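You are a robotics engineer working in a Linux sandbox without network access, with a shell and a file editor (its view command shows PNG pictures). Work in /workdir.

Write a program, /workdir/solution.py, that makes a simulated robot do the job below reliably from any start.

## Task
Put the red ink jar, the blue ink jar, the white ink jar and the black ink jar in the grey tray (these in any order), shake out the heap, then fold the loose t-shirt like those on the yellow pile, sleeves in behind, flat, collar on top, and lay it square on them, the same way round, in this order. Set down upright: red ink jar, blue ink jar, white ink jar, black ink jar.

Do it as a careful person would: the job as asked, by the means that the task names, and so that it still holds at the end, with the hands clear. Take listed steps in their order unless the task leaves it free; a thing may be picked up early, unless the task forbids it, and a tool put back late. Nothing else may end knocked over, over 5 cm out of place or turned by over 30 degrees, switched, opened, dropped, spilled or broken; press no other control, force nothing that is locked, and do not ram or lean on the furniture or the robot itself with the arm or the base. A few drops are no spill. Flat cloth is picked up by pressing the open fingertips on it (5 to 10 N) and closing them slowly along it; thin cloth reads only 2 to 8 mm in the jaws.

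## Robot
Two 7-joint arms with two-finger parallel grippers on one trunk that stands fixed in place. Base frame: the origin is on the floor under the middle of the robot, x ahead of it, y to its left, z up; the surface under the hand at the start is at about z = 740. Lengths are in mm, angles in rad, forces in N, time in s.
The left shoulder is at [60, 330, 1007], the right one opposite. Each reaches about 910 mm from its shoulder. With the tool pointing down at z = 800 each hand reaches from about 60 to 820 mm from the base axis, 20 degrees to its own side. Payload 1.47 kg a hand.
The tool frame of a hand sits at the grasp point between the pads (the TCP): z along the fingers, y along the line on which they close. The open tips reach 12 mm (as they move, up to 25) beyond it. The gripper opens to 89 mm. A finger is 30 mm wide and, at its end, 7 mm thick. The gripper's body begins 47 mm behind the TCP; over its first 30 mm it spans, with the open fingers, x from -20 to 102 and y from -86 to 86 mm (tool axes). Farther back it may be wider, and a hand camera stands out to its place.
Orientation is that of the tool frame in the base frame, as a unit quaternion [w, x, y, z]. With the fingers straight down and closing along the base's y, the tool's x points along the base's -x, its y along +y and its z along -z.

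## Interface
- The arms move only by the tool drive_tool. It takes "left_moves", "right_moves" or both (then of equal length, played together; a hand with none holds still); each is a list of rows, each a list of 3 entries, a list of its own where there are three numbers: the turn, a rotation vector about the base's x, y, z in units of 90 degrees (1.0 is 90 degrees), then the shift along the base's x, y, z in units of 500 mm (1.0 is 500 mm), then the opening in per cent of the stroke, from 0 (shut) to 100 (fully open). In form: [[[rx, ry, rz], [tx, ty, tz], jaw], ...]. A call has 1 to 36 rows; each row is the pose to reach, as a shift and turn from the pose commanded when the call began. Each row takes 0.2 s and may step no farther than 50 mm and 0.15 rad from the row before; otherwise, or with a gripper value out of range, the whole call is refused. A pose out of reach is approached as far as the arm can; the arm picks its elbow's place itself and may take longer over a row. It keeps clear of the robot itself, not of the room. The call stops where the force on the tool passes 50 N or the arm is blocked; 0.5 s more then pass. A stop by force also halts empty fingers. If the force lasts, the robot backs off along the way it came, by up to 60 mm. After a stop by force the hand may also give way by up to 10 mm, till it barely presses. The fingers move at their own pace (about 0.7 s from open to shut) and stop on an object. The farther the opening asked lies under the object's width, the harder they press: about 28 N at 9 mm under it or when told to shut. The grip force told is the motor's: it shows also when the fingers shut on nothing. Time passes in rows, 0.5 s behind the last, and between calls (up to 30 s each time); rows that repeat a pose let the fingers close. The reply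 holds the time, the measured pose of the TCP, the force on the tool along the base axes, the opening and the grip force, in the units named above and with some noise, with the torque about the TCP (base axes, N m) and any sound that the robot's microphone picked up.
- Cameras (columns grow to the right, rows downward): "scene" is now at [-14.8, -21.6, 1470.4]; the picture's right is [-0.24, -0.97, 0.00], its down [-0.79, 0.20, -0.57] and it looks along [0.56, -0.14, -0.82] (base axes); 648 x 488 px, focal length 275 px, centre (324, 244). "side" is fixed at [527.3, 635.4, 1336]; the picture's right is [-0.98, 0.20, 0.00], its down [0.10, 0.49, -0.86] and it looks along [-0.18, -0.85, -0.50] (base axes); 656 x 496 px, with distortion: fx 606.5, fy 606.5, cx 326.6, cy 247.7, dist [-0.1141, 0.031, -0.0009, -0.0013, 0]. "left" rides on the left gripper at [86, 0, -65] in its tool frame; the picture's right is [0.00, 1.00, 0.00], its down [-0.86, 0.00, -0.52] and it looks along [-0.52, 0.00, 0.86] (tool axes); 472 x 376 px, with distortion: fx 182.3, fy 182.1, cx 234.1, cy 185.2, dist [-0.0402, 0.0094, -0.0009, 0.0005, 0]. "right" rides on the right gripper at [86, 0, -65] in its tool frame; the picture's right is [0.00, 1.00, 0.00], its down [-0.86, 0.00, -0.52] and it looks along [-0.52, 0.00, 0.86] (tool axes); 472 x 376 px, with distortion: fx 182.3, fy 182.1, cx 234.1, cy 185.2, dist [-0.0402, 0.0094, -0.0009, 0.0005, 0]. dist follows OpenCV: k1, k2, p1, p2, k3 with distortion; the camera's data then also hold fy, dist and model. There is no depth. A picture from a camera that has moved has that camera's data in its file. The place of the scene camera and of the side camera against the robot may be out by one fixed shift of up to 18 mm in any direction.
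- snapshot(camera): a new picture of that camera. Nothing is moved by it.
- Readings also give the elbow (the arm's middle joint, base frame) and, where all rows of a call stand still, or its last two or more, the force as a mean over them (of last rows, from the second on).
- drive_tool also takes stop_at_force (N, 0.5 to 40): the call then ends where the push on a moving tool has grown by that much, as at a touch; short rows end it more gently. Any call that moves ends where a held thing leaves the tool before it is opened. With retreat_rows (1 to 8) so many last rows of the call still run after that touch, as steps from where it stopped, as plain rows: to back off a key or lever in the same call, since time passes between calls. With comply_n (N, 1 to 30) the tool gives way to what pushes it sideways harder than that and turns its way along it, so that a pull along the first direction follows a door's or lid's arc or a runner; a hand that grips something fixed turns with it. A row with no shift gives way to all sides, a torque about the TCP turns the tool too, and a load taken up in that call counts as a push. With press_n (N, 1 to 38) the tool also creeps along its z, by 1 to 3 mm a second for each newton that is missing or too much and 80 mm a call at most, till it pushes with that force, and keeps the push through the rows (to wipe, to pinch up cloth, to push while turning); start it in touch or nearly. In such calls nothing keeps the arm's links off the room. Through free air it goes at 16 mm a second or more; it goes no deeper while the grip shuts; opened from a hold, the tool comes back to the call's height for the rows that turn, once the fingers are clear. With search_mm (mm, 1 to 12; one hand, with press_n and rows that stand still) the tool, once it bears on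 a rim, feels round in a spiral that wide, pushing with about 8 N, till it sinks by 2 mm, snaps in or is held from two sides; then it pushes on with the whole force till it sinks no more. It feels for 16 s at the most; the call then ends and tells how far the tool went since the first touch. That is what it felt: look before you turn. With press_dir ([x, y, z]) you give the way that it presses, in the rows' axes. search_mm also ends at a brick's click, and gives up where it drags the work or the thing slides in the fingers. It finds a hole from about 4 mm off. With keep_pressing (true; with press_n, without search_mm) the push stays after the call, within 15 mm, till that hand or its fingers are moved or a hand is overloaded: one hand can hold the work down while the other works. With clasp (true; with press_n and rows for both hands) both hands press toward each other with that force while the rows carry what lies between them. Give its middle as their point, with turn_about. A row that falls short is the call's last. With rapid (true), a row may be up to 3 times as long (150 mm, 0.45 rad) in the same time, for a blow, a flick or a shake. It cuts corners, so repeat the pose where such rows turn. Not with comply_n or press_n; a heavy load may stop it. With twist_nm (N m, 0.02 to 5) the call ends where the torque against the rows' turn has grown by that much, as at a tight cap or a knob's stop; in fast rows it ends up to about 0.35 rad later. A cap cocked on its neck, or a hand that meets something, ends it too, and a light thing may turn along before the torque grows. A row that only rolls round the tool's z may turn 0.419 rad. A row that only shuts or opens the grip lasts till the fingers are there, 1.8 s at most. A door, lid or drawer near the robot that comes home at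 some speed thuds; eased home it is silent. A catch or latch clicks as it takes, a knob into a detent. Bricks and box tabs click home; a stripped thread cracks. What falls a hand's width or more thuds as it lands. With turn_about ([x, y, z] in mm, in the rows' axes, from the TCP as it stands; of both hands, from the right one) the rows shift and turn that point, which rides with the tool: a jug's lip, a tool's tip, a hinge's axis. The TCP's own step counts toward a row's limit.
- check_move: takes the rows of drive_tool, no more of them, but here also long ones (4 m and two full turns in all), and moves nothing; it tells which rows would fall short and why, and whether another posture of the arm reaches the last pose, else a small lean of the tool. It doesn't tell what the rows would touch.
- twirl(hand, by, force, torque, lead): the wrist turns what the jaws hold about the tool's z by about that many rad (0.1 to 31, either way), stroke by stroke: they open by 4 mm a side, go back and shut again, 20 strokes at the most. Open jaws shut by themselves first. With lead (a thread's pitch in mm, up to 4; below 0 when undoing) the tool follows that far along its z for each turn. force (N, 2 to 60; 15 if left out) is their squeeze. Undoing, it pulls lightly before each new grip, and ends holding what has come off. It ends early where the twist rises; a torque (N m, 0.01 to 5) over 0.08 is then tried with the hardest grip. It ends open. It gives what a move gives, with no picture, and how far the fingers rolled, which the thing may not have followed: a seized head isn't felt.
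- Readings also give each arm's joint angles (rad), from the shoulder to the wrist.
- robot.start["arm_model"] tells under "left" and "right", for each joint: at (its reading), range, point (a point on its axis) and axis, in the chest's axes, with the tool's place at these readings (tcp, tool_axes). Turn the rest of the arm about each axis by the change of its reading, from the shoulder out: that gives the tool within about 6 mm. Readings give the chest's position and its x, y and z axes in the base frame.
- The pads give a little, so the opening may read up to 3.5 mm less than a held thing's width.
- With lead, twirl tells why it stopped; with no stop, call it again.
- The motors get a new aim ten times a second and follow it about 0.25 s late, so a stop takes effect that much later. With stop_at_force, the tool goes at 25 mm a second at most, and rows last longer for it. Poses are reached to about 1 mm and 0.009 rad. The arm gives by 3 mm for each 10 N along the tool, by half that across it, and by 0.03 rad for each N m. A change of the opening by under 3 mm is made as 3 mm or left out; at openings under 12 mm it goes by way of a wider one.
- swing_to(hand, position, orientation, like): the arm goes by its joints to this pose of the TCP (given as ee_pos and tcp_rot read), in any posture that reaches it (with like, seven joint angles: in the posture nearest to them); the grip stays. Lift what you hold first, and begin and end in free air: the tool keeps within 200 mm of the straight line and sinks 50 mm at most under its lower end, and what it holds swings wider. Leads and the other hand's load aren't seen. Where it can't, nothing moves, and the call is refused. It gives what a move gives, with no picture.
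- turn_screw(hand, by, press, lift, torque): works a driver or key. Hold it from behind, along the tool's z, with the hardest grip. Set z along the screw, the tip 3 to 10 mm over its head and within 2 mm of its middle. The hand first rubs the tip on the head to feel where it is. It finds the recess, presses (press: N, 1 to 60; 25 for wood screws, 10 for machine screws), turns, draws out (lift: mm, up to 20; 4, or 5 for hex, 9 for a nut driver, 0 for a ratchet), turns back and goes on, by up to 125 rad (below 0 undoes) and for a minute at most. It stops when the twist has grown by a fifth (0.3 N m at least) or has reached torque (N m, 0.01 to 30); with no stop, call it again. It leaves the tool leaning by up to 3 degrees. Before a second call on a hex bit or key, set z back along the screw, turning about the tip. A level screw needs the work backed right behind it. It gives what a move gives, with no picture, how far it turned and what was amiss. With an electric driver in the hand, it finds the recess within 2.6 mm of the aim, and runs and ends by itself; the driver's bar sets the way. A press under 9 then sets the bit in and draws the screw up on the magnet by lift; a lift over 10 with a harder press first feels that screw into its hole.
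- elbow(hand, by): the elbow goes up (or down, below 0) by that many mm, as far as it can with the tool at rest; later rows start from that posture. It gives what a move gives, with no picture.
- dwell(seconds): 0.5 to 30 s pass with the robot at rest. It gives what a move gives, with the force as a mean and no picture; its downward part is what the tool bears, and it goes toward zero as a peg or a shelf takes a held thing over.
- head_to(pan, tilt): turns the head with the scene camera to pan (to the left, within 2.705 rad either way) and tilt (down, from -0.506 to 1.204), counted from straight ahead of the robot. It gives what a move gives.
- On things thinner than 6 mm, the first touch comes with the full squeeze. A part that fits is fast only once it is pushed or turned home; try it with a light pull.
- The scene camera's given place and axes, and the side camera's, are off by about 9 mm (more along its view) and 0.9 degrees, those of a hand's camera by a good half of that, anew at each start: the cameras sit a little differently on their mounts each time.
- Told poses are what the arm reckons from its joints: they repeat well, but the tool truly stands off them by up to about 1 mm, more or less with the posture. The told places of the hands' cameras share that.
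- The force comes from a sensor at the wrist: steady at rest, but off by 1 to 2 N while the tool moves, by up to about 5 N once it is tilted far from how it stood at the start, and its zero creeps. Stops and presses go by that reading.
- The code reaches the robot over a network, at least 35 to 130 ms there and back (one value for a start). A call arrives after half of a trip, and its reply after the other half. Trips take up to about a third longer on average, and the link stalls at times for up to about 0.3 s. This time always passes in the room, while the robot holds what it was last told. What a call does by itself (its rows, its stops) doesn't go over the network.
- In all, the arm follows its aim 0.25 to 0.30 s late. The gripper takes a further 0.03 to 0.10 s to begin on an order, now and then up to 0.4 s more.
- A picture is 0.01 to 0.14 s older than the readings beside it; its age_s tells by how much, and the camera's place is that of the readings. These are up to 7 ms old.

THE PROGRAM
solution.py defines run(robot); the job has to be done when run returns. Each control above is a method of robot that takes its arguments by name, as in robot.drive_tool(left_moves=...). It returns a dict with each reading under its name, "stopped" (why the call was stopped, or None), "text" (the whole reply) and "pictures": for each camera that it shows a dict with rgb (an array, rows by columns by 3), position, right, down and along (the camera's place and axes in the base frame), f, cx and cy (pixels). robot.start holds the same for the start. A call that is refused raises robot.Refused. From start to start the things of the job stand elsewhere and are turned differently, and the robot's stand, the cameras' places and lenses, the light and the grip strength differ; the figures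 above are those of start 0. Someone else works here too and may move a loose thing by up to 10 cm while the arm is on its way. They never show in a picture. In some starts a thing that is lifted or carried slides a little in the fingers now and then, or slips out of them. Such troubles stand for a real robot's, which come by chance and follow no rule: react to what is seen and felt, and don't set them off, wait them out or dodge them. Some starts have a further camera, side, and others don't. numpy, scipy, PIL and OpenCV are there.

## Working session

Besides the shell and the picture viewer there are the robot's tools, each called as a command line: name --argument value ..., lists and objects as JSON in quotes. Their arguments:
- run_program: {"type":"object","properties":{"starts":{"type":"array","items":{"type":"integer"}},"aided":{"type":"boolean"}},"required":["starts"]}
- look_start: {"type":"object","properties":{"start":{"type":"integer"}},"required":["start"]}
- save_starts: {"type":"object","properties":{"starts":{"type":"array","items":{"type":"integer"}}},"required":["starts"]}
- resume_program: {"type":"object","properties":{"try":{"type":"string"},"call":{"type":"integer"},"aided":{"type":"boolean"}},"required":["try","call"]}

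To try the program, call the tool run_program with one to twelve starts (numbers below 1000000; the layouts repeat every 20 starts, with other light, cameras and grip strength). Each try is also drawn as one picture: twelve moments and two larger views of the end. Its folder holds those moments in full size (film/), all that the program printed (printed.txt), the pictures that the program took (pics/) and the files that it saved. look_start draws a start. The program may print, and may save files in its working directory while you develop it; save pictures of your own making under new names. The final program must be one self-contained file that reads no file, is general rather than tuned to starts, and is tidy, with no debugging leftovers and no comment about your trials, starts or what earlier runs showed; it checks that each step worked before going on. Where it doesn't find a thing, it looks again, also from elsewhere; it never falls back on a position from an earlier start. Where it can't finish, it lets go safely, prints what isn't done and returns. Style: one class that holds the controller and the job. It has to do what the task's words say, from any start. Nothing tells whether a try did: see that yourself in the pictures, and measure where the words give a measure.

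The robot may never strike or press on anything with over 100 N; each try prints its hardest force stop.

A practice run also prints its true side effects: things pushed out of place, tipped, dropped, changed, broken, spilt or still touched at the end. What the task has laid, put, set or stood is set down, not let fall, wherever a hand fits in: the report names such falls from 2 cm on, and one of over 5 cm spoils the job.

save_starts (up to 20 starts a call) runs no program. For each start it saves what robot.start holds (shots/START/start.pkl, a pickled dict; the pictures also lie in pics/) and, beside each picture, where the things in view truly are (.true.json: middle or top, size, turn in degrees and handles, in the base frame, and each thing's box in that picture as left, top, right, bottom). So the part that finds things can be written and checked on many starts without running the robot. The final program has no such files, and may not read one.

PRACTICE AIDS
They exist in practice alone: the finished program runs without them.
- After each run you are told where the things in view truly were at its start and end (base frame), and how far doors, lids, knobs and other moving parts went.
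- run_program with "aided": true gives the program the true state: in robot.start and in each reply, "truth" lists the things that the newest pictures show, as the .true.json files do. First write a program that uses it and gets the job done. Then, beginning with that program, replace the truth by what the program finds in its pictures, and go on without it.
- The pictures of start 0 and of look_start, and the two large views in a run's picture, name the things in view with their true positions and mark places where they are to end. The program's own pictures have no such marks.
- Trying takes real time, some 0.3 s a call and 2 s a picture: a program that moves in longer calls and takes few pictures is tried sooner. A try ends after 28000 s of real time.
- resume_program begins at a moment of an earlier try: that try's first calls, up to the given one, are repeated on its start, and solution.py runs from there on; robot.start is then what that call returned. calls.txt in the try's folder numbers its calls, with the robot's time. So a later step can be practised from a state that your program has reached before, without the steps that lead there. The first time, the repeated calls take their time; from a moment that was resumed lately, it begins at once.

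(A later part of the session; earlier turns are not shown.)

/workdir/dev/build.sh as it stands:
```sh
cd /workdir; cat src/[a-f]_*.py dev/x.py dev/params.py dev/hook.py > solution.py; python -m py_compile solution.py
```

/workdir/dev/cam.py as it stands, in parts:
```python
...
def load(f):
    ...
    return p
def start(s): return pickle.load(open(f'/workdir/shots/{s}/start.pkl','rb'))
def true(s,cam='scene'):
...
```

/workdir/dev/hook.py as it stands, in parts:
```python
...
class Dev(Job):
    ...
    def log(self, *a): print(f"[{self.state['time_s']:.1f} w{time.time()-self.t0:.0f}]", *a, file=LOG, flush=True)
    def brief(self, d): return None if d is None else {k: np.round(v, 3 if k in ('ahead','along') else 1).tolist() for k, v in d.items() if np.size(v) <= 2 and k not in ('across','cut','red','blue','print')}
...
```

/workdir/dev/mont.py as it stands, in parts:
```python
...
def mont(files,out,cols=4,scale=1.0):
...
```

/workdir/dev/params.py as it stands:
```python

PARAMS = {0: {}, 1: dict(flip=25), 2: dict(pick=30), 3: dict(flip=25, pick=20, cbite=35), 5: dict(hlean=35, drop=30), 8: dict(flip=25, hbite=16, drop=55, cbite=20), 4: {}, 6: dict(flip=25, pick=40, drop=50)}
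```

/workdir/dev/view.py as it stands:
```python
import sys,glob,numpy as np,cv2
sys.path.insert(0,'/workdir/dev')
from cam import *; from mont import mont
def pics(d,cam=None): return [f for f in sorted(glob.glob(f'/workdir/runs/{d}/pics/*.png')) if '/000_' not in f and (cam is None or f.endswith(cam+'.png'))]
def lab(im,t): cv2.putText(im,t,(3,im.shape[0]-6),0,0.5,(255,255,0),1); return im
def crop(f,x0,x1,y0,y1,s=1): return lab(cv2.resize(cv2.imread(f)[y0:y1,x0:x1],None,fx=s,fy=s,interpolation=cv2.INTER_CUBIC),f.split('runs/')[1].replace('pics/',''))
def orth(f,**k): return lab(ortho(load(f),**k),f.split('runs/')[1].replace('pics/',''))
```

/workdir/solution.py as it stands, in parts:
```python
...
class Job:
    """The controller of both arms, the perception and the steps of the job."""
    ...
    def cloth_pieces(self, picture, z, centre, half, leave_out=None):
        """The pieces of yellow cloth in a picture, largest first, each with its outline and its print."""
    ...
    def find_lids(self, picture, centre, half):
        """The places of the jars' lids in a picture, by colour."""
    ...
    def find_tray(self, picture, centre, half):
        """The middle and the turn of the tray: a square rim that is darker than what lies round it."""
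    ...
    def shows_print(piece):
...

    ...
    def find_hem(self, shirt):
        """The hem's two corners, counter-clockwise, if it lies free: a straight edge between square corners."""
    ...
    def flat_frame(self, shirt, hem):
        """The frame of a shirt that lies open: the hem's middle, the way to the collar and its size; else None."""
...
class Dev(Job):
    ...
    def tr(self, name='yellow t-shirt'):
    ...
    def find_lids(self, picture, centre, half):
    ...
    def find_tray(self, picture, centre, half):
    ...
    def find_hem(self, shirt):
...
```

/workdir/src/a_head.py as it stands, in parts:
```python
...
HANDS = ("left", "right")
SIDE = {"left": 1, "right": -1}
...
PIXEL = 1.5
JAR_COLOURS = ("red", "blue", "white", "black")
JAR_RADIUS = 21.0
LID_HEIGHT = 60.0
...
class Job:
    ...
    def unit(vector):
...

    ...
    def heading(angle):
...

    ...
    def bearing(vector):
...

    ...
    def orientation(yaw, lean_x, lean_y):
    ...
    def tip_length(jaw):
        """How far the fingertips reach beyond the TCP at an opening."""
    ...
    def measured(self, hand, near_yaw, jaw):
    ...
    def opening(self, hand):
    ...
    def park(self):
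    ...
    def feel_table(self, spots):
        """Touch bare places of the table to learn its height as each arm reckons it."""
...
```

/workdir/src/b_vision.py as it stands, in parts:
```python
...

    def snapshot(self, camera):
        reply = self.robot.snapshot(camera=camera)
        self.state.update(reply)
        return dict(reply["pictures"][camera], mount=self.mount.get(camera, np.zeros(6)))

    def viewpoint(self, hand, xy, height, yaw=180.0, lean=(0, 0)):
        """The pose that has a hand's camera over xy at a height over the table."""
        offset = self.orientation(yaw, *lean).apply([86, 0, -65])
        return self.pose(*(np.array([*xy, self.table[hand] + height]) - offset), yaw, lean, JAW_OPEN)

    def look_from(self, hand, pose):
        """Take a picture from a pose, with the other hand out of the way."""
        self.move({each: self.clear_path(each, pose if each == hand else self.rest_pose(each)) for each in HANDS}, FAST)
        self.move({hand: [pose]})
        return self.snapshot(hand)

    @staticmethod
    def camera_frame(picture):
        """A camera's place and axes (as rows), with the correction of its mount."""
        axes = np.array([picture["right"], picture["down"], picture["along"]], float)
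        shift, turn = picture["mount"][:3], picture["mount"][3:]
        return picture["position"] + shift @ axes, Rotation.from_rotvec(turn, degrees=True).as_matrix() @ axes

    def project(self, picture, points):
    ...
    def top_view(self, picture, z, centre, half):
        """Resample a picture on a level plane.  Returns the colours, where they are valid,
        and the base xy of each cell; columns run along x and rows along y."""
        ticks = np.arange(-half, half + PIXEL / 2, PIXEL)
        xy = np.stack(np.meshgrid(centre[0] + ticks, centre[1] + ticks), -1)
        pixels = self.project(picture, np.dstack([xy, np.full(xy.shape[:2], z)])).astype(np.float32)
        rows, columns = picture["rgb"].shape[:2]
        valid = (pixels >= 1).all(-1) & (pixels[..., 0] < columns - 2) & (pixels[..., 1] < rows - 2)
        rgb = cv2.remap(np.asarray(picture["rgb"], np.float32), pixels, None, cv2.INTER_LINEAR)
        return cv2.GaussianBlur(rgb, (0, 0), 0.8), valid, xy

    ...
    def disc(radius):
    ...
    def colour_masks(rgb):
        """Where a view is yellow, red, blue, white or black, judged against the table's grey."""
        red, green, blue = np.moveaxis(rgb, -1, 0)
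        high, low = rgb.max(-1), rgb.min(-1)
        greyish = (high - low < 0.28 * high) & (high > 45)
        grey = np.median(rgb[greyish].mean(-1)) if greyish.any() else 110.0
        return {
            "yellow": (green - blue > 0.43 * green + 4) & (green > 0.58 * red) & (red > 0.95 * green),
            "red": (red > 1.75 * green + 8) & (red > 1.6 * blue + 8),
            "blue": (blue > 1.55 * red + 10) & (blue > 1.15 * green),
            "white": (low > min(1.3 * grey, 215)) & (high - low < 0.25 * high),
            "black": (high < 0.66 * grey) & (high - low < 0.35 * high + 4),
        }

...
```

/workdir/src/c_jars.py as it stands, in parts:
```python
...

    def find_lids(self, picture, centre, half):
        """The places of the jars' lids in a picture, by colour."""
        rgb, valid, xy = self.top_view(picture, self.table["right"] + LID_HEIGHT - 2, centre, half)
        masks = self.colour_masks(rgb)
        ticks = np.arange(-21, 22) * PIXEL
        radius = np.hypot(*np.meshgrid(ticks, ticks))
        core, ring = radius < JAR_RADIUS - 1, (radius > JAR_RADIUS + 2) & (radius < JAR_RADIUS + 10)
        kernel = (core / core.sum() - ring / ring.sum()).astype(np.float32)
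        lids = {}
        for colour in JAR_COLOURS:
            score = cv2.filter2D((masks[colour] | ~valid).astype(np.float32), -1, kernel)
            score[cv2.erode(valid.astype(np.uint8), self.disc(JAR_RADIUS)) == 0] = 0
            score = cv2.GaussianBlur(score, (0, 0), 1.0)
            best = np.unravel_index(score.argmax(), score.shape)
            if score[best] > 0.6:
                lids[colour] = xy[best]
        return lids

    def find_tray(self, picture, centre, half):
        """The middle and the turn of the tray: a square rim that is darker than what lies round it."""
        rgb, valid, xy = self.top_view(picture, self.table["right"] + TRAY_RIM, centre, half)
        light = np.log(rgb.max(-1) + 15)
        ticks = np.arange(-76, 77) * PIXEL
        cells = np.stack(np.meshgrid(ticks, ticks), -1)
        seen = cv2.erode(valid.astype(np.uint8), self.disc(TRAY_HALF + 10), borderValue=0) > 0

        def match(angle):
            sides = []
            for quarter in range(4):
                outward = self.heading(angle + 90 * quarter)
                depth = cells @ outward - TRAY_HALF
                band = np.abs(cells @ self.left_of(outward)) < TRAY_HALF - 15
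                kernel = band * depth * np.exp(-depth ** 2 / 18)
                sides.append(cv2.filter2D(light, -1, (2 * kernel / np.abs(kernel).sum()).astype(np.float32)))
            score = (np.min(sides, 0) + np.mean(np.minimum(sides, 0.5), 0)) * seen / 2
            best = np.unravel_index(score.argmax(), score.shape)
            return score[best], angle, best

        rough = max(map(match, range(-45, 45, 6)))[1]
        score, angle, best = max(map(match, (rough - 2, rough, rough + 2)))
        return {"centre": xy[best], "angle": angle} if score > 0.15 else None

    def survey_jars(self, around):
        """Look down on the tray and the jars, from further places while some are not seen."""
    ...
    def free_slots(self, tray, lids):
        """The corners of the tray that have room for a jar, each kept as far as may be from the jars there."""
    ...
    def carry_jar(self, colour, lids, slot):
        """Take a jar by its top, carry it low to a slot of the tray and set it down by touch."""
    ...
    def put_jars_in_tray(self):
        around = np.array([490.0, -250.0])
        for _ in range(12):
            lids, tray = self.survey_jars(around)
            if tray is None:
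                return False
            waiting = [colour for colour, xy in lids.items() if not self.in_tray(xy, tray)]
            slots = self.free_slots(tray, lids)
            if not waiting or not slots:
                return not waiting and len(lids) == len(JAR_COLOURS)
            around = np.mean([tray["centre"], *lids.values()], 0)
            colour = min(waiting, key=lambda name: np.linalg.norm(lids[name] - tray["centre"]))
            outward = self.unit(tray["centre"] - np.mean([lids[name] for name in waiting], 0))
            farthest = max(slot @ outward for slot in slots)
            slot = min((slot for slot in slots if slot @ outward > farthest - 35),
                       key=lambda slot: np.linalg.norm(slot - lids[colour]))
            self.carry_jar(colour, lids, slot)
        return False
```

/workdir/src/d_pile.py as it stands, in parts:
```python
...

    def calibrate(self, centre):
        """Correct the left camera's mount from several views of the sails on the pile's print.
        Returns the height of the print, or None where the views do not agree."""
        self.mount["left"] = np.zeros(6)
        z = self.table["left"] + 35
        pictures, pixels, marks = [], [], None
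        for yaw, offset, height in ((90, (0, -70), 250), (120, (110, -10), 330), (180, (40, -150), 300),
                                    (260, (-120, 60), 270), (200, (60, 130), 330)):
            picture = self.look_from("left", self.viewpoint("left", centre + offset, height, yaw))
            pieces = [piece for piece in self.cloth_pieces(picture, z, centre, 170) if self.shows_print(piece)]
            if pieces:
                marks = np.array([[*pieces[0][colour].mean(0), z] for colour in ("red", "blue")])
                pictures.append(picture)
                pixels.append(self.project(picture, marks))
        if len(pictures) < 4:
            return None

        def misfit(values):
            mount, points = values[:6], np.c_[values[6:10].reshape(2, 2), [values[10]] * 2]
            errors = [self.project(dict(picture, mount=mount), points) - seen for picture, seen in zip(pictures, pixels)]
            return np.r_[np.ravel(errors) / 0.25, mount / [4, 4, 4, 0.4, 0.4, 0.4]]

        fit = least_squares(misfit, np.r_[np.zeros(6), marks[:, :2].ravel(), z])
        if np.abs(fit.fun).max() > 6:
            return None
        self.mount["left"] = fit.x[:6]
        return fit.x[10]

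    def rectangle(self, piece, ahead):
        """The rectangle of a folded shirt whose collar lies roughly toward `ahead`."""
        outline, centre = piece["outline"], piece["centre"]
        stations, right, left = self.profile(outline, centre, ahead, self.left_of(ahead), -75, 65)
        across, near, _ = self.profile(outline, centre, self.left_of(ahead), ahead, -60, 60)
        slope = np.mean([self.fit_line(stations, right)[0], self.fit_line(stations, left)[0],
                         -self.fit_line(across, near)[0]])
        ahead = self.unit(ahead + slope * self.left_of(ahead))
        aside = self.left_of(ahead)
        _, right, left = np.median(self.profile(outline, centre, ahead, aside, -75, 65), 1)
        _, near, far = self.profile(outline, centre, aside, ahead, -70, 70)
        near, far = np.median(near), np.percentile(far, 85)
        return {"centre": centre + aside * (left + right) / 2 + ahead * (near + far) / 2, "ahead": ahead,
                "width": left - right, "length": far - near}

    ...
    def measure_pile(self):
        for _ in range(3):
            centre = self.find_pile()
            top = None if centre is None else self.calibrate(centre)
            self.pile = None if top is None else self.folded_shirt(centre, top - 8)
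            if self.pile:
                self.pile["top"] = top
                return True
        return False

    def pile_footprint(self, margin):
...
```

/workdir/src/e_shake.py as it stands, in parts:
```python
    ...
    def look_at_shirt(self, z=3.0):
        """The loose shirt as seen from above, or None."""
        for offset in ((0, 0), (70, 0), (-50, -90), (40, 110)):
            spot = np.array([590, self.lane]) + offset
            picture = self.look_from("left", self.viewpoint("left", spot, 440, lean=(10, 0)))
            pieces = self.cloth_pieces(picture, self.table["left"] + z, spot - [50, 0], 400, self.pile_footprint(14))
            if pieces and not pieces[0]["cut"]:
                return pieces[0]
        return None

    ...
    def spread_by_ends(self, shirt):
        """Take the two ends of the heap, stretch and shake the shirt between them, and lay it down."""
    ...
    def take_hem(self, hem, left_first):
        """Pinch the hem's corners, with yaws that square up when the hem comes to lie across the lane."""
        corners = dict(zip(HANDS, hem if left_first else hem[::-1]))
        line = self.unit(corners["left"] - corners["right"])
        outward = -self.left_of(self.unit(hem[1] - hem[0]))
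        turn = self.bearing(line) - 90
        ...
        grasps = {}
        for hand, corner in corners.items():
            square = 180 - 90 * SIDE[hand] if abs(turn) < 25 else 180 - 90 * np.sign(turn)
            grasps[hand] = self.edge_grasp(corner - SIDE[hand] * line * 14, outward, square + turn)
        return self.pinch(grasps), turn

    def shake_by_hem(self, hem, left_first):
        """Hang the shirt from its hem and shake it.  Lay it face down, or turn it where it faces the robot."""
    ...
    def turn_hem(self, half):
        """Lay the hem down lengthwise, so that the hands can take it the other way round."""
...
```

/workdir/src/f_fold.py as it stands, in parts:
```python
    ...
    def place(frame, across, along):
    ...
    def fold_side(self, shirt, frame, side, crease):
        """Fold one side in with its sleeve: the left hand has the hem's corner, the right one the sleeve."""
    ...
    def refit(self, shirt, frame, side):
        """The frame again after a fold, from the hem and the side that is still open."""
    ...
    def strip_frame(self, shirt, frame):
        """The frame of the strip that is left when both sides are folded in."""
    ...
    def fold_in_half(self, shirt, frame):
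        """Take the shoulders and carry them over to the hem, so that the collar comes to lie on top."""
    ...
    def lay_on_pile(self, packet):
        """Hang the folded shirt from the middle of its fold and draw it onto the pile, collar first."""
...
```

```bash
cd /workdir; cat dev/kin.py | head -50; cat > dev/mock.py <<'E'
import sys; sys.path.insert(0,'/workdir/dev'); sys.path.insert(0,'/workdir')
import numpy as np, os
from view import *
from scipy.spatial.transform import Rotation as Rot
os.makedirs('/tmp/mock',exist_ok=True); os.chdir('/tmp/mock')
import solution
class Mock:
    class Refused(Exception): pass
    def __init__(s,k=0):
        s.start=start(k); s.st=dict(s.start); s.t=0; s.pics=[]; s.cloth=3.0
    def drive_tool(s,left_moves=None,right_moves=None,rapid=False,**kw):
        for h,m in (('left',left_moves),('right',right_moves)):
            if m is None: continue
            assert 1<=len(m)<=36
            p0=np.array(s.st[h+'_ee_pos'],float); w,x,y,z=s.st[h+'_tcp_rot']; r0=Rot.from_quat([x,y,z,w]); pp,rp=p0,r0
            for r,t,j in m:
                p=p0+np.array(t)*500; R=Rot.from_rotvec(np.array(r)*np.pi/2)*r0
                assert np.linalg.norm(p-pp)<=(150 if rapid else 50) and (R*rp.inv()).magnitude()<=(.45 if rapid else .15),(h,p-pp,(R*rp.inv()).magnitude())
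                wrist=p-R.apply([0,0,1])*300; d=np.linalg.norm(wrist-[60,330 if h=='left' else -330,1007])
                if d>s.worst: print('   far',h,p.round(),round(d))
                pp,rp=p,R
            x,y,z,w=rp.as_quat(); s.st[h+'_ee_pos']=pp; s.st[h+'_tcp_rot']=[w,x,y,z]; s.st[h+'_opening']=max(j*.89,s.cloth)
        s.st['time_s']+=0.2*len(left_moves or right_moves)+0.6
        return dict(s.st,stopped=None)
    worst=722
    def snapshot(s,camera): return dict(s.st,pictures={camera:s.pics.pop(0) if s.pics else s.start['pictures'][camera]})
    def head_to(s,**k): return dict(s.st)
def P(p): return dict(p,mount=np.zeros(6))
E
python - <<'E'
import sys; sys.path.insert(0,'/workdir/dev')
from mock import *
import time
for k in range(20):
    j=solution.Job(Mock(k)); p=P(start(k)['pictures']['right']); T=true(k,'right'); T.update(true(k,'scene'))
    t=time.time(); l=j.find_lids(p,np.array([490,-250]),260); t1=time.time(); tr=j.find_tray(p,np.array([490,-250]),260); t2=time.time()
    print(k,{c:(xy-T[c+' ink jar']['centre'][:2]).round().tolist() for c,xy in l.items()}, tr and ((tr['centre']-T['grey tray']['centre'][:2]).round(), tr['angle']-T['grey tray']['yaw']-90), round(t1-t,2),round(t2-t1,2))
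for k in (0,1,2,3,5,8,10,12):
    j=solution.Job(Mock(k)); 
    for f in (pics(f'007_start{k}','scene')[0],pics(f'007_start{k}','left')[0]):
        t=time.time(); s=j.cloth_pieces(P(load(f)),743,np.array([540,75]),400,np.array([[300,310],[700,310],[700,600],[300,600.]]))[0]; h=j.find_hem(s)
        fr=h and j.flat_frame(s,h)
        print(k,s['area'],s['cut'],j.shows_print(s),h and np.round(h).tolist(),fr and {a:np.round(b,2) for a,b in fr.items()},round(time.time()-t,2))
E
```

```text
import numpy as np, pickle
from scipy.spatial.transform import Rotation as Rot
from scipy.optimize import least_squares
from base0 import tool
S=pickle.load(open('/workdir/shots/0/start.pkl','rb'))
CH=np.array([0,0,1007.])
def rod(a,t):
    K=np.array([[0,-a[2],a[1]],[a[2],0,-a[0]],[-a[1],a[0],0]]); return np.eye(3)+np.sin(t)*K+(1-np.cos(t))*K@K
def fk(h,q,full=False):
    m=S['arm_model'][h]; R=np.eye(3); t=np.zeros(3); P=[];A=[]
    for i in range(7):
        a=np.array(m['axis'][i]); a=a/np.linalg.norm(a); p=np.array(m['point'][i])
        P.append(R@p+t+CH); A.append(R@a)
        Ri=rod(a,q[i]-m['at'][i]); t=t+R@(p-Ri@p); R=R@Ri
    pos=R@np.array(m['tcp'])+t+CH; M=R@np.array(m['tool_axes']).T
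    return (pos,M,np.array(P),np.array(A)) if full else (pos,M)
def ik(h,pos,rot,q0,it=60):
    q=np.array(q0,float); rg=np.array(S['arm_model'][h]['range']); T=rot.as_matrix()
    for _ in range(it):
        p,M,P,A=fk(h,q,True)
        e=np.r_[(pos-p)/300, Rot.from_matrix(T@M.T).as_rotvec()]
        if np.linalg.norm(e)<1e-3: break
        J=np.r_[np.cross(A,p-P).T/300, A.T]
        dq=J.T@np.linalg.solve(J@J.T+0.003*np.eye(6),e)
        q=np.clip(q+dq*min(1,0.4/np.abs(dq).max()),rg[:,0],rg[:,1])
    return q,np.linalg.norm(e[:3])*300,np.linalg.norm(e[3:])
if __name__=='__main__':
    print(fk('left',[1.621, -0.401, -1.738, 2.122, -0.475, 1.004, -3.002]))
    for h in ('left','right'):
        q=[0,0,0,1.3,0,1.3,0]; print(h,fk(h,q,True)[:3])
    for pitch,z in ((0,755),(20,755),(35,755),(0,1000),(0,1100),(45,1200),(45,1300),(60,1400),(90,1400),(90,1500)):
        out=[]
        for y in (-300,-200,-100,0,100,200,300,500):
            az=np.degrees(np.arctan2(y-330,500)); q=[-np.radians(az),0,0,1.3,0,1.3,0]; best=None
            for x in range(300,950,20):
                az=np.degrees(np.arctan2(y-330,x-60))
                q2,ep,er=ik('left',np.array([x,y,z]),tool(az,-pitch)*Rot.from_euler('z',np.pi),q)
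                if ep<2 and er<0.01: best=x; q=q2
            out.append((y,best))
        print(pitch,z,out)
0 {'red': [9.0, 6.0], 'blue': [8.0, 6.0], 'white': [8.0, 8.0], 'black': [7.0, 2.0]} None 0.06 0.5
1 {'red': [-2.0, -5.0], 'blue': [-2.0, -3.0], 'white': [0.0, -2.0], 'black': [0.0, -6.0]} (array([ -8., -10.]), 0.0) 0.06 0.45
2 {'red': [0.0, -5.0], 'blue': [1.0, -4.0], 'white': [2.0, -3.0], 'black': [1.0, -6.0]} (array([-6., -5.]), 3.0) 0.06 0.48
3 {'red': [-4.0, 4.0], 'blue': [-3.0, 2.0], 'white': [-4.0, 4.0], 'black': [-6.0, 2.0]} (array([-8.,  2.]), 1.0) 0.06 0.48
4 {'red': [-2.0, -1.0], 'blue': [-4.0, 2.0], 'white': [-2.0, 2.0], 'black': [-6.0, 3.0]} (array([-12.,  -6.]), 3.0) 0.06 0.48
5 {'red': [0.0, -3.0], 'blue': [0.0, -2.0], 'white': [3.0, -0.0], 'black': [266.0, 156.0]} (array([-8., -7.]), -2.0) 0.06 0.47
6 {'red': [3.0, -7.0], 'blue': [4.0, -4.0], 'white': [5.0, -5.0], 'black': [4.0, -7.0]} (array([-2., -8.]), 3.0) 0.06 0.47
7 {'red': [8.0, -5.0], 'blue': [6.0, -3.0], 'white': [10.0, -2.0], 'black': [8.0, -4.0]} (array([  0., -10.]), 3.0) 0.06 0.48
8 {'red': [0.0, -4.0], 'blue': [1.0, -4.0], 'white': [2.0, 0.0]} (array([ -4., -10.]), 1.0) 0.06 0.44
9 {'red': [-6.0, 0.0], 'blue': [-6.0, 1.0], 'white': [-6.0, 6.0], 'black': [-8.0, 0.0]} (array([-12.,  -6.]), -1.0) 0.06 0.46
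10 {'red': [0.0, -3.0], 'blue': [0.0, -3.0], 'white': [0.0, 2.0], 'black': [-2.0, -4.0]} (array([ -4., -10.]), -4.0) 0.06 0.5
11 {'red': [7.0, -7.0], 'blue': [6.0, -3.0], 'white': [10.0, -4.0], 'black': [312.0, 114.0]} (array([ -0., -14.]), 1.0) 0.06 0.5
12 {'red': [-3.0, -7.0], 'blue': [-4.0, -5.0], 'white': [-2.0, -4.0], 'black': [-3.0, -8.0]} (array([-11., -13.]), 1.0) 0.06 0.48
13 {'red': [-4.0, -3.0], 'blue': [-4.0, -2.0], 'white': [-4.0, 2.0]} (array([-6., -8.]), -3.0) 0.07 0.46
14 {'red': [-2.0, 6.0], 'blue': [-2.0, 6.0], 'white': [0.0, 10.0]} (array([-8.,  0.]), 3.0) 0.06 0.46
15 {'red': [4.0, -12.0], 'blue': [6.0, -10.0], 'white': [6.0, -10.0], 'black': [340.0, 91.0]} (array([ -2., -18.]), 2.0) 0.07 0.46
16 {'red': [-6.0, 0.0], 'blue': [-4.0, 2.0], 'white': [-2.0, 4.0], 'black': [-4.0, 0.0]} (array([-12.,  -2.]), 2.0) 0.06 0.47
17 {'red': [-2.0, 0.0], 'blue': [-1.0, 0.0], 'white': [-1.0, 4.0]} (array([-10.,  -6.]), 5.0) 0.06 0.49
18 {'red': [-12.0, -2.0], 'blue': [-11.0, -1.0], 'white': [-12.0, 2.0], 'black': [-12.0, -4.0]} (array([-13.,  -6.]), 2.0) 0.06 0.45
19 {'red': [-2.0, -8.0], 'blue': [-2.0, -8.0], 'white': [-2.0, -6.0], 'black': [-4.0, -8.0]} (array([-7., -8.]), 1.0) 0.06 0.47
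0 78828.75 False False [[600.0, -12.0], [602.0, 299.0]] None 0.2
0 121681.125 False False [[750.0, -68.0], [749.0, 244.0]] {'origin': array([749.75,  87.07]), 'along': array([-1.,  0.]), 'across': array([0., 1.]), 'half': np.float64(155.25), 'length': np.float64(413.4)} 0.17
1 85331.25 False False [[612.0, -42.0], [605.0, 275.0]] None 0.18
1 136446.75 False False [[749.0, -74.0], [748.0, 246.0]] {'origin': array([748.26,  84.26]), 'along': array([-1.  ,  0.01]), 'across': array([0.01, 1.  ]), 'half': np.float64(163.51), 'length': np.float64(430.49)} 0.17
2 80281.125 False False [[590.0, -7.0], [590.0, 305.0]] None 0.18
2 126580.5 False False [[748.0, -70.0], [748.0, 240.0]] {'origin': array([747.5 ,  86.04]), 'along': array([-1., -0.]), 'across': array([-0.,  1.]), 'half': np.float64(158.25), 'length': np.float64(419.76)} 0.17
3 81870.75 False False [[605.0, -34.0], [612.0, 280.0]] None 0.17
3 137244.375 False False [[755.0, -73.0], [761.0, 242.0]] {'origin': array([758.01,  85.11]), 'along': array([-1.  ,  0.01]), 'across': array([0.01, 1.  ]), 'half': np.float64(164.3), 'length': np.float64(436.91)} 0.17
5 82751.625 False False [[632.0, -12.0], [617.0, 306.0]] None 0.17
5 119072.25 False False [[744.0, -56.0], [742.0, 244.0]] {'origin': array([743.01,  92.69]), 'along': array([-1.  ,  0.01]), 'across': array([0.01, 1.  ]), 'half': np.float64(153.39), 'length': np.float64(401.42)} 0.17
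8 83274.75 False False [[600.0, -31.0], [610.0, 287.0]] None 0.17
8 135099.0 False False [[755.0, -80.0], [748.0, 240.0]] {'origin': array([751.21,  81.68]), 'along': array([-1.  , -0.05]), 'across': array([-0.05,  1.  ]), 'half': np.float64(161.29), 'length': np.float64(433.38)} 0.17
10 86752.125 False False [[596.0, -60.0], [612.0, 264.0]] None 0.18
10 118876.5 False False [[752.0, -61.0], [748.0, 239.0]] {'origin': array([749.71,  91.83]), 'along': array([-1.  , -0.02]), 'across': array([-0.02,  1.  ]), 'half': np.float64(153.41), 'length': np.float64(409.2)} 0.17
12 83973.375 False False [[598.0, -30.0], [594.0, 288.0]] None 0.17
12 127014.75 False False [[746.0, -58.0], [743.0, 246.0]] {'origin': array([744.52,  92.19]), 'along': array([-1.  ,  0.01]), 'across': array([0.01, 1.  ]), 'half': np.float64(158.27), 'length': np.float64(418.18)} 0.17
```

```bash
cd /workdir; python - <<'E'
import re
def sub(f,a,b):
    s=open(f).read(); assert s.count(a)==1,(f,a,s.count(a)); open(f,'w').write(s.replace(a,b))
def between(f,a,b,new):
    s=open(f).read(); i=s.index(a); j=s.index(b,i) if b else len(s); open(f,'w').write(s[:i]+new+s[j:])
open('dev/ed.py','w').write('''def sub(f,a,b):
    f='/workdir/'+f; s=open(f).read(); assert s.count(a)==1,(f,a,s.count(a)); open(f,'w').write(s.replace(a,b))
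def between(f,a,b,new):
    f='/workdir/'+f; s=open(f).read(); i=s.index(a); j=s.index(b,i) if b else len(s); open(f,'w').write(s[:i]+new+s[j:])
''')
between('src/b_vision.py','    def snapshot(','    def viewpoint(','''    def snapshot(self, camera):
        reply = self.robot.snapshot(camera=camera)
        self.state.update(reply)
        picture = dict(reply["pictures"][camera], mount=self.mount.get(camera, np.zeros(6)))
        picture["free"] = np.ones(picture["rgb"].shape[:2], np.uint8)
        if camera in HANDS:
            self.mask_gripper(picture, camera)
        return picture

    def mask_gripper(self, picture, hand):
        """Mark the pixels that the hand's own fingers and body may cover."""
        gap = self.opening(hand) / 2
        tip = self.tip_length(2 * gap) + 6
        parts = [[(x, side * y, z) for x in (-18, 18)
                  for y, z in ((gap - 5, tip), (gap + 13, tip), (gap - 5, -30), (gap + 24, -30))] for side in (1, -1)]
        parts.append([(x, y, z) for x in (-20, 24) for y in (-90, 90) for z in (-30, -50)])
        pose = self.measured(hand, 0, 0)
        for part in parts:
            pixels = self.project(picture, pose[:3] + self.orientation(*pose[3:6]).apply(part))
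            cv2.fillConvexPoly(picture["free"], cv2.convexHull(pixels.astype(np.int32)), 0)

''')
sub('src/b_vision.py','''        rows, columns = picture["rgb"].shape[:2]
        valid = (pixels >= 1).all(-1) & (pixels[..., 0] < columns - 2) & (pixels[..., 1] < rows - 2)
        rgb = cv2.remap(np.asarray(picture["rgb"], np.float32), pixels, None, cv2.INTER_LINEAR)
''','''        valid = cv2.remap(picture["free"], pixels, None, cv2.INTER_NEAREST) > 0
        rgb = cv2.remap(np.asarray(picture["rgb"], np.float32), pixels, None, cv2.INTER_LINEAR,
                        borderMode=cv2.BORDER_REPLICATE)
''')
sub('src/b_vision.py','(high < 0.66 * grey) & (high - low < 0.35 * high + 4)','(high < 0.8 * grey) & (high - low < 0.35 * high + 4)')
sub('src/b_vision.py','''    @staticmethod
    def profile(''','''    def calibrate(self, hand, centre, z, find_marks):
        """Correct a hand camera's mount from several views of two marks that lie level near a place.
        Returns the marks' height, or None where the views do not agree."""
        self.mount[hand] = np.zeros(6)
        pictures, pixels, points = [], [], None
        for yaw, offset, height in ((90, (-60, -50), 200), (135, (130, -40), 270), (180, (20, 130), 250),
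                                    (225, (150, 20), 280), (270, (-40, 100), 210)):
            picture = self.look_from(hand, self.viewpoint(hand, centre + offset, z - self.table[hand] + height, yaw))
            marks = find_marks(picture)
            if marks is not None:
                points = np.c_[marks, [z, z]]
                pictures.append(picture)
                pixels.append(self.project(picture, points))
        if len(pictures) < 4:
            return None

        def misfit(values):
            mount, marks = values[:6], np.c_[values[6:10].reshape(2, 2), [values[10]] * 2]
            errors = [self.project(dict(picture, mount=mount), marks) - seen for picture, seen in zip(pictures, pixels)]
            return np.r_[np.ravel(errors) / 0.4, mount / [4, 4, 4, 0.4, 0.4, 0.4]]

        fit = least_squares(misfit, np.r_[np.zeros(6), points[:, :2].ravel(), z])
        self.log('  calib', hand, len(pictures), fit.x.round(2), np.abs(fit.fun).max().round(2))
        if np.abs(fit.fun).max() > 6:
            return None
        self.mount[hand] = fit.x[:6]
        return fit.x[10]

    @staticmethod
    def profile(''')
between('src/d_pile.py','    def calibrate(','    def rectangle(','''    def find_sails(self, picture, centre, z):
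        pieces = [piece for piece in self.cloth_pieces(picture, z, centre, 170) if self.shows_print(piece)]
        return [pieces[0][colour].mean(0) for colour in ("red", "blue")] if pieces else None

''')
sub('src/d_pile.py','''            top = None if centre is None else self.calibrate(centre)
''','''            if centre is None:
                return False
            z = self.table["left"] + 35
            top = self.calibrate("left", centre, z, lambda picture: self.find_sails(picture, centre, z))
''')
between('src/c_jars.py','    def find_lids(','    def find_tray(','''    def find_lids(self, picture, centre, half):
        """The places of the jars' lids in a picture, by colour: discs that stand out on nearly all sides."""
        rgb, valid, xy = self.top_view(picture, self.table["right"] + LID_HEIGHT - 3, centre, half)
        masks = self.colour_masks(rgb)
        red, green, blue = np.moveaxis(np.log(rgb + 15), -1, 0)
        contrasts = {"red": red - green, "blue": blue - red, "white": np.min([red, green, blue], 0),
                     "black": -np.max([red, green, blue], 0)}
        cells = np.stack(np.meshgrid(*[np.arange(-22, 23) * PIXEL] * 2))
        depth = JAR_RADIUS - np.hypot(*cells)
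        sectors = []
        for sector in range(8):
            edge = ((self.bearing(cells) - 45 * sector) % 360 < 45) * depth * np.exp(-depth ** 2 / 24)
            sectors.append(np.where(edge > 0, edge / edge[edge > 0].sum(), -edge / edge[edge < 0].sum()))
        core = self.disc(JAR_RADIUS - 5).astype(np.float32)
        lids = {}
        for colour in JAR_COLOURS:
            sides = np.sort([cv2.filter2D(contrasts[colour], -1, kernel) for kernel in sectors], 0)
            filled = cv2.filter2D((masks[colour] & valid).astype(np.float32), -1, core / core.sum()) > 0.85
            score = sides.mean(0) * (filled & (sides[2] > 0.1))
            if score.max() > 0.18:
                peak = score > 0.93 * score.max()
                peak &= np.linalg.norm(xy - xy.reshape(-1, 2)[score.argmax()], axis=-1) < 8
                lids[colour] = xy[peak].mean(0)
        return lids

    def lid_marks(self, picture, centre):
        lids = self.find_lids(picture, centre, 150)
        return [lids["red"], lids["blue"]] if "red" in lids and "blue" in lids else None

''')
sub('src/c_jars.py','''        around = np.array([490.0, -250.0])
''','''        around = np.array([490.0, -250.0])
        for _ in range(2):
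            lids, _ = self.survey_jars(around)
            if "red" in lids and "blue" in lids:
                centre = (lids["red"] + lids["blue"]) / 2
                if self.calibrate("right", centre, self.table["right"] + LID_HEIGHT - 3,
                                  lambda picture: self.lid_marks(picture, centre)):
                    break
''')
sub('dev/mock.py',"def P(p): return dict(p,mount=np.zeros(6))","def P(p): return dict(p,mount=np.zeros(6),free=np.ones(p['rgb'].shape[:2],np.uint8))")
E
sh dev/build.sh; python - <<'E'
import sys; sys.path.insert(0,'/workdir/dev')
from mock import *
import time
ims=[]
for k in range(20):
    j=solution.Job(Mock(k)); p=j.snapshot('right'); T=true(k,'right'); T.update(true(k,'scene'))
    t=time.time(); l=j.find_lids(p,np.array([490,-250]),260); t1=time.time(); tr=j.find_tray(p,np.array([490,-250]),260); t2=time.time()
    print(k,{c:(xy-T[c+' ink jar']['centre'][:2]).round().tolist() for c,xy in l.items()}, tr and ((tr['centre']-T['grey tray']['centre'][:2]).round(), tr['angle']-T['grey tray']['yaw']-90), round(t1-t,2),round(t2-t1,2))
    if k in (0,3,4,8,13,14,17,18):
        im=np.ascontiguousarray(p['rgb'][...,::-1]); cv2.drawContours(im,cv2.findContours(p['free'],cv2.RETR_LIST,cv2.CHAIN_APPROX_NONE)[0],-1,(0,255,0),1); ims.append(im)
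mont(ims,'/workdir/pics/m3.png',4,0.85)
E
```

```text
0 {'red': [9.0, 7.0], 'blue': [9.0, 6.0], 'white': [8.0, 7.0], 'black': [7.0, 5.0]} None 0.27 0.43
1 {'red': [-2.0, -4.0], 'blue': [-1.0, -3.0], 'white': [-1.0, -2.0], 'black': [0.0, -4.0]} (array([ -8., -10.]), 0.0) 0.24 0.42
2 {'red': [-0.0, -5.0], 'blue': [1.0, -4.0], 'white': [1.0, -4.0], 'black': [1.0, -4.0]} (array([-6., -5.]), 3.0) 0.25 0.42
3 {'red': [-3.0, 5.0], 'blue': [-3.0, 2.0], 'white': [-4.0, 5.0], 'black': [-6.0, 2.0]} (array([-8.,  2.]), 1.0) 0.25 0.41
4 {'red': [-3.0, -1.0], 'blue': [-4.0, 2.0], 'white': [-1.0, 2.0], 'black': [-6.0, 3.0]} (array([-12.,  -6.]), 3.0) 0.25 0.43
5 {'red': [0.0, -1.0], 'blue': [1.0, -1.0], 'white': [3.0, -0.0], 'black': [2.0, -2.0]} (array([-8., -7.]), -2.0) 0.25 0.44
6 {'red': [3.0, -6.0], 'blue': [5.0, -4.0], 'white': [5.0, -5.0], 'black': [6.0, -6.0]} (array([-2., -8.]), 3.0) 0.26 0.41
7 {'red': [7.0, -4.0], 'blue': [7.0, -2.0], 'white': [10.0, -3.0], 'black': [8.0, -3.0]} (array([  0., -10.]), 3.0) 0.25 0.44
8 {'red': [1.0, -3.0], 'blue': [2.0, -3.0], 'white': [0.0, -1.0], 'black': [-1.0, -5.0]} None 0.25 0.43
9 {'red': [-6.0, 2.0], 'blue': [-7.0, 1.0], 'white': [-6.0, 4.0], 'black': [-7.0, 2.0]} None 0.26 0.43
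10 {'red': [0.0, -2.0], 'blue': [0.0, -2.0], 'white': [0.0, 1.0], 'black': [-1.0, -2.0]} (array([ -6., -10.]), -4.0) 0.25 0.41
11 {'red': [7.0, -6.0], 'blue': [7.0, -3.0], 'white': [10.0, -4.0], 'black': [10.0, -4.0]} (array([ -0., -14.]), 1.0) 0.26 0.43
12 {'red': [-3.0, -6.0], 'blue': [-4.0, -4.0], 'white': [-2.0, -4.0], 'black': [-3.0, -6.0]} None 0.23 0.43
13 {'red': [-4.0, -2.0], 'blue': [-4.0, -2.0], 'white': [-4.0, 0.0], 'black': [-4.0, -4.0]} (array([-6., -8.]), -3.0) 0.25 0.4
14 {'red': [-2.0, 7.0], 'blue': [-2.0, 7.0], 'white': [-1.0, 8.0], 'black': [-2.0, 6.0]} (array([-8.,  0.]), 3.0) 0.25 0.45
15 {'red': [4.0, -12.0], 'blue': [5.0, -10.0], 'white': [7.0, -10.0], 'black': [5.0, -11.0]} (array([ -2., -18.]), 2.0) 0.26 0.44
16 {'red': [-5.0, 1.0], 'blue': [-4.0, 2.0], 'white': [-2.0, 4.0], 'black': [-3.0, 1.0]} None 0.26 0.44
17 {'red': [-2.0, 1.0], 'blue': [-1.0, 1.0], 'white': [-1.0, 4.0], 'black': [-2.0, 0.0]} None 0.26 0.44
18 {'red': [-11.0, 0.0], 'blue': [-11.0, 0.0], 'white': [-12.0, 2.0], 'black': [-11.0, -2.0]} (array([-13.,  -6.]), 2.0) 0.26 0.47
19 {'red': [-2.0, -7.0], 'blue': [-1.0, -8.0], 'white': [-2.0, -8.0], 'black': [-4.0, -8.0]} (array([-7., -8.]), 1.0) 0.26 0.43
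```

View /workdir/pics/m3.png

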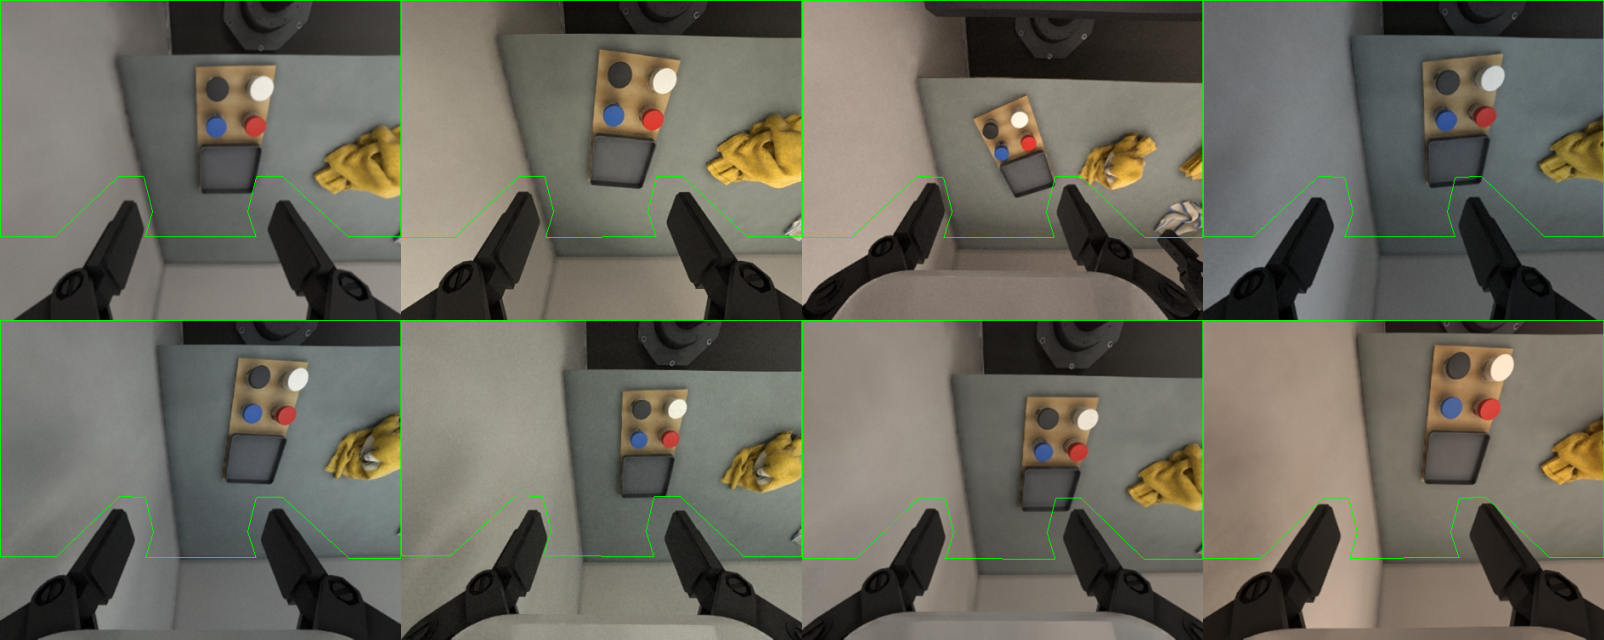

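```bash
cd /workdir; python - <<'E'
import sys; sys.path.insert(0,'/workdir/dev')
from ed import *
sub('src/e_shake.py','spot = np.array([590, self.lane]) + offset','spot = np.array([575, self.lane]) + offset')
sub('src/e_shake.py','spot, 440, lean=(10, 0)','spot, 460, lean=(11, 0)')
E
sh dev/build.sh; python - <<'E'
import sys; sys.path.insert(0,'/workdir/dev')
from mock import *
m=Mock(0); m.worst=9999; j=solution.Dev(m); j.park(); j.feel_table({'left': np.array([350., 230]), 'right': np.array([350., -40])})
j.pile=dict(centre=np.array([500.,420]),ahead=j.heading(14),width=185,length=215,top=780); j.length=215
pc=lambda p: j.cloth_pieces(P(p),743,np.array([540,75]),400,j.pile_footprint(14))[0]
m.cloth=41; m.pics=[]; 
lids=j.find_lids(P(start(0)['pictures']['right']),np.array([490,-250]),260); j.find_lids=lambda *a: lids
print(j.carry_jar('red',lids,np.array([590,-240.])), j.free_slots(dict(centre=np.array([556,-273.]),angle=1),lids))
m.cloth=3
print(j.spread_by_ends(pc(start(0)['pictures']['left'])))
s=pc(load(pics('007_start2','scene')[0])); h=j.find_hem(s); print(h)
line=j.unit(h[0]-h[1]); j.shake_by_hem(h,line[1]>0)
j.turn_hem(147)
j.shake_by_hem((np.array([380.,-20]),np.array([700.,-20])),True)
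s=pc(load(pics('007_start2','left')[0])); h=j.find_hem(s); fr=j.flat_frame(s,h)
j.fold_side(s,fr,-1,93); s2=pc(load(pics('007_start5','left')[1])); fr=j.refit(s2,fr,1); print(j.brief(fr)); j.fold_side(s2,fr,1,93)
s3=pc(load(pics('007_start12','left')[2])); fr=j.strip_frame(s3,fr); print(j.brief(fr)); j.fold_in_half(s3,fr)
s4=j.cloth_pieces(P(start(0)['pictures']['left']),775,np.array([500,420]),200)[0]; print(j.brief(j.rectangle(s4,j.heading(10))), j.bearing(s4['red'].mean(0)-s4['blue'].mean(0))-90)
j.lay_on_pile(dict(centre=np.array([640.,75]),ahead=j.heading(0),width=185,length=215))
print(open('log.txt').read().replace(' F[0.0, 0.0, 0.0]','').replace(' g0.1','').replace(' g0.2',''))
E
```

```text
True [array([ 590.38383511, -237.39449644]), array([ 591.60550356, -307.38383511]), array([ 520.39449644, -238.61616489]), array([ 521.61616489, -308.60550356])]
True
(array([590.,  -7.]), array([590. , 306.5]))
{'origin': [735.3, 64.8], 'along': [-1.0, 0.015], 'half': 158.2, 'length': 419.8}
{'origin': [721.8, 100.6], 'along': [-0.999, 0.044], 'half': 65.3, 'length': 345.8, 'spread': 158.5}
{'centre': [500.3, 407.0], 'ahead': [0.976, 0.217], 'width': 182.2, 'length': 200.1} 5.631183539142256
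[2.6 w0]     park<<module> ok | L [430, 340, 1000, 180, 0, 0] o89.0 | R [430, -250, 1000, 180, 0, 0] o89.0  
[3.8 w0]     feel_table<<module> ok | L [350, 230, 787, 180, 0, 0] o3.0 | R [350, -40, 787, 180, 0, 0] o3.0  
[7.8 w0]     feel_table<<module> ok | L [350, 230, 737, 180, 0, 0] o3.0  
[8.6 w0]     feel_table<<module> ok | L [350, 230, 777, 180, 0, 0] o3.0  
[12.6 w0]     feel_table<<module> ok | R [350, -40, 737, 180, 0, 0] o3.0  
[13.4 w0]     feel_table<<module> ok | R [350, -40, 777, 180, 0, 0] o3.0  
[13.4 w0]   lids err {'red': [434.0, -229.0], 'blue': [436.0, -310.0], 'white': [360.0, -230.0], 'black': [362.0, -312.0]}
[14.6 w0]     carry_jar<<module> ok | R [434, -229, 865, 140, 0, 0] o66.0  
[16.0 w0]     carry_jar<<module> ok | R [434, -229, 798, 140, 0, 0] o66.0  
[16.8 w0]     carry_jar<<module> ok | R [434, -229, 798, 140, 0, 0] o41  
[19.2 w0]     carry_jar<<module> ok | R [590, -240, 814, 140, 0, 0] o41  
[21.6 w0]     carry_jar<<module> ok | R [590, -240, 788, 140, 0, 0] o41  
[22.4 w0]     carry_jar<<module> ok | R [590, -240, 788, 140, 0, 0] o58.00000000000001  
[23.2 w0]     carry_jar<<module> ok | R [590, -240, 833, 140, 0, 0] o58.00000000000001  
[24.8 w0]     pinch<spread_by_ends ok | L [475, 170, 781, 211, 0, 0] o45.0 | R [581, -7, 781, 211, 0, 0] o45.0  
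[26.6 w0]     pinch<spread_by_ends ok | L [486, 151, 768, 211, 0, 0] o3 | R [569, 12, 768, 211, 0, 0] o3  
[28.0 w0]     spread_by_ends<<module> ok | L [560, 185, 1040, 180, 10, 0] o3 | R [560, -35, 1040, 180, 10, 0] o3  
[34.6 w0]     spread_by_ends<<module> ok | L [560, 335, 1040, 180, 10, 0] o3 | R [560, -185, 1040, 180, 10, 0] o3  
[38.2 w0]     spread_by_ends<<module> ok | L [350, 330, 775, 180, 0, 0] o3 | R [350, -180, 775, 180, 0, 0] o3  
[39.6 w0]     let_go<spread_by_ends ok | L [350, 359, 845, 180, 0, 0] o30.000000000000004 | R [350, -209, 845, 180, 0, 0] o30.000000000000004  
[39.6 w1]   hem [[590.0, -7.0], [590.0, 306.0]] {'area': 81689.6, 'centre': [465.5, 143.4]} None
[41.4 w1]     pinch<take_hem ok | L [590, 292, 779, 90, 0, 0] o36.0 | R [590, 7, 779, 270, 0, 0] o36.0  
[43.2 w1]     pinch<take_hem ok | L [572, 292, 765, 90, 0, 0] o3 | R [572, 7, 765, 270, 0, 0] o3  
[44.6 w1]     shake_by_hem<<module> ok | L [500, 219, 970, 90, 0, 0] o3 | R [500, -69, 970, 270, 0, 0] o3  
[46.6 w1]     shake_by_hem<<module> ok | L [400, 219, 1230, 90, 10, 0] o3 | R [400, -69, 1230, 270, 10, 0] o3  
[50.6 w1]     shake_by_hem<<module> ok | L [735, 219, 772, 90, 10, 0] o3 | R [735, -69, 772, 270, 10, 0] o3  
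[52.0 w1]     let_go<shake_by_hem ok | L [764, 219, 842, 90, 10, 0] o30.000000000000004 | R [764, -69, 842, 270, 10, 0] o30.000000000000004  
[55.2 w1]     turn_hem<<module> ok | L [687, -5, 772, 0, 0, 0] o3 | R [393, -5, 772, 180, 0, 0] o3  
[56.6 w1]     let_go<turn_hem ok | L [687, -34, 842, 0, 0, 0] o30.000000000000004 | R [393, -34, 842, 180, 0, 0] o30.000000000000004  
[59.2 w1]     pinch<take_hem ok | L [394, -20, 779, 180, 0, 0] o36.0 | R [686, -20, 779, 180, 0, 0] o36.0  
[61.0 w1]     pinch<take_hem ok | L [394, -2, 765, 180, 0, 0] o3 | R [686, -2, 765, 180, 0, 0] o3  
[63.2 w1]     shake_by_hem<<module> ok | L [500, 222, 970, 90, 0, 0] o3 | R [500, -72, 970, 90, 0, 0] o3  
[65.2 w1]     shake_by_hem<<module> ok | L [400, 222, 1230, 90, 10, 0] o3 | R [400, -72, 1230, 90, 10, 0] o3  
[69.2 w1]     shake_by_hem<<module> ok | L [735, 222, 772, 90, 10, 0] o3 | R [735, -72, 772, 90, 10, 0] o3  
[70.6 w1]     let_go<shake_by_hem ok | L [764, 222, 842, 90, 10, 0] o30.000000000000004 | R [764, -72, 842, 90, 10, 0] o30.000000000000004  
[70.6 w1]   hem [[748.0, -70.0], [748.0, 240.0]] {'area': 126580.5, 'centre': [551.8, 83.4]} None
[72.4 w1]     pinch<fold_side ok | L [721, -72, 782, 180, 22, 0] o36.0 | R [431, -122, 779, 180, 0, 0] o36.0  
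[74.2 w1]     pinch<fold_side ok | L [721, -54, 768, 180, 22, 0] o3 | R [431, -104, 765, 180, 0, 0] o3  
[76.4 w1]     fold_side<<module> ok | L [720, 39, 774, 180, 22, 0] o3 | R [430, 87, 771, 180, 0, 0] o3  
[77.8 w1]     let_go<fold_side ok | L [720, 68, 844, 180, 22, 0] o30.000000000000004 | R [430, 116, 841, 180, 0, 0] o30.000000000000004  
[79.6 w1]     pinch<fold_side ok | L [716, 224, 780, 179, 8, 0] o36.0 | R [473, 248, 782, 269, 0, 28] o36.0  
[81.4 w1]     pinch<fold_side ok | L [716, 206, 767, 179, 8, 0] o3 | R [473, 248, 768, 269, 0, 28] o3  
[83.6 w1]     fold_side<<module> ok | L [714, 110, 773, 179, 8, 0] o3 | R [470, 52, 774, 269, 0, 28] o3  
[85.0 w1]     let_go<fold_side ok | L [714, 81, 843, 179, 8, 0] o30.000000000000004 | R [470, 23, 844, 269, 0, 28] o30.000000000000004  
[87.6 w1]     pinch<fold_in_half ok | L [480, 157, 780, 267, 0, 0] o42.00000000000001 | R [359, 71, 780, 87, 0, 0] o42.00000000000001  
[89.4 w1]     pinch<fold_in_half ok | L [501, 156, 767, 267, 0, 0] o3 | R [379, 70, 767, 87, 0, 0] o3  
[94.2 w1]     fold_in_half<<module> ok | L [681, 148, 777, 267, 25, -1] o3 | R [794, 52, 777, 87, 25, -1] o3  
[95.6 w1]     let_go<fold_in_half ok | L [712, 146, 847, 267, 25, -1] o35.0 | R [825, 51, 847, 87, 25, -1] o35.0  
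[98.2 w1]     pinch<lay_on_pile ok | L [536, 75, 778, 90, 0, 0] o50.0  
[100.0 w1]     pinch<lay_on_pile ok | L [560, 75, 766, 90, 0, 0] o3  
[104.4 w1]     lay_on_pile<<module> ok | L [598, 444, 1018, 104, 15, 4] o3  
[104.4 w1] hang None
[107.2 w1]     lay_on_pile<<module> ok | L [406, 396, 805, 104, 44, 11] o3  
[108.8 w1]     lay_on_pile<<module> ok | L [349, 382, 854, 104, 44, 11] o17.0  
```

```bash
cd /workdir; python - <<'E'
import sys; sys.path.insert(0,'/workdir/dev')
from ed import *
sub('src/e_shake.py','            square = 180 - 90 * SIDE[hand] if abs(turn) < 25 else 180 - 90 * np.sign(turn)\n','')
sub('src/e_shake.py','outward, square + turn)','outward, (90 if turn > 25 else 270) + turn)')
E
sh dev/build.sh
```

```text
(no output)
```

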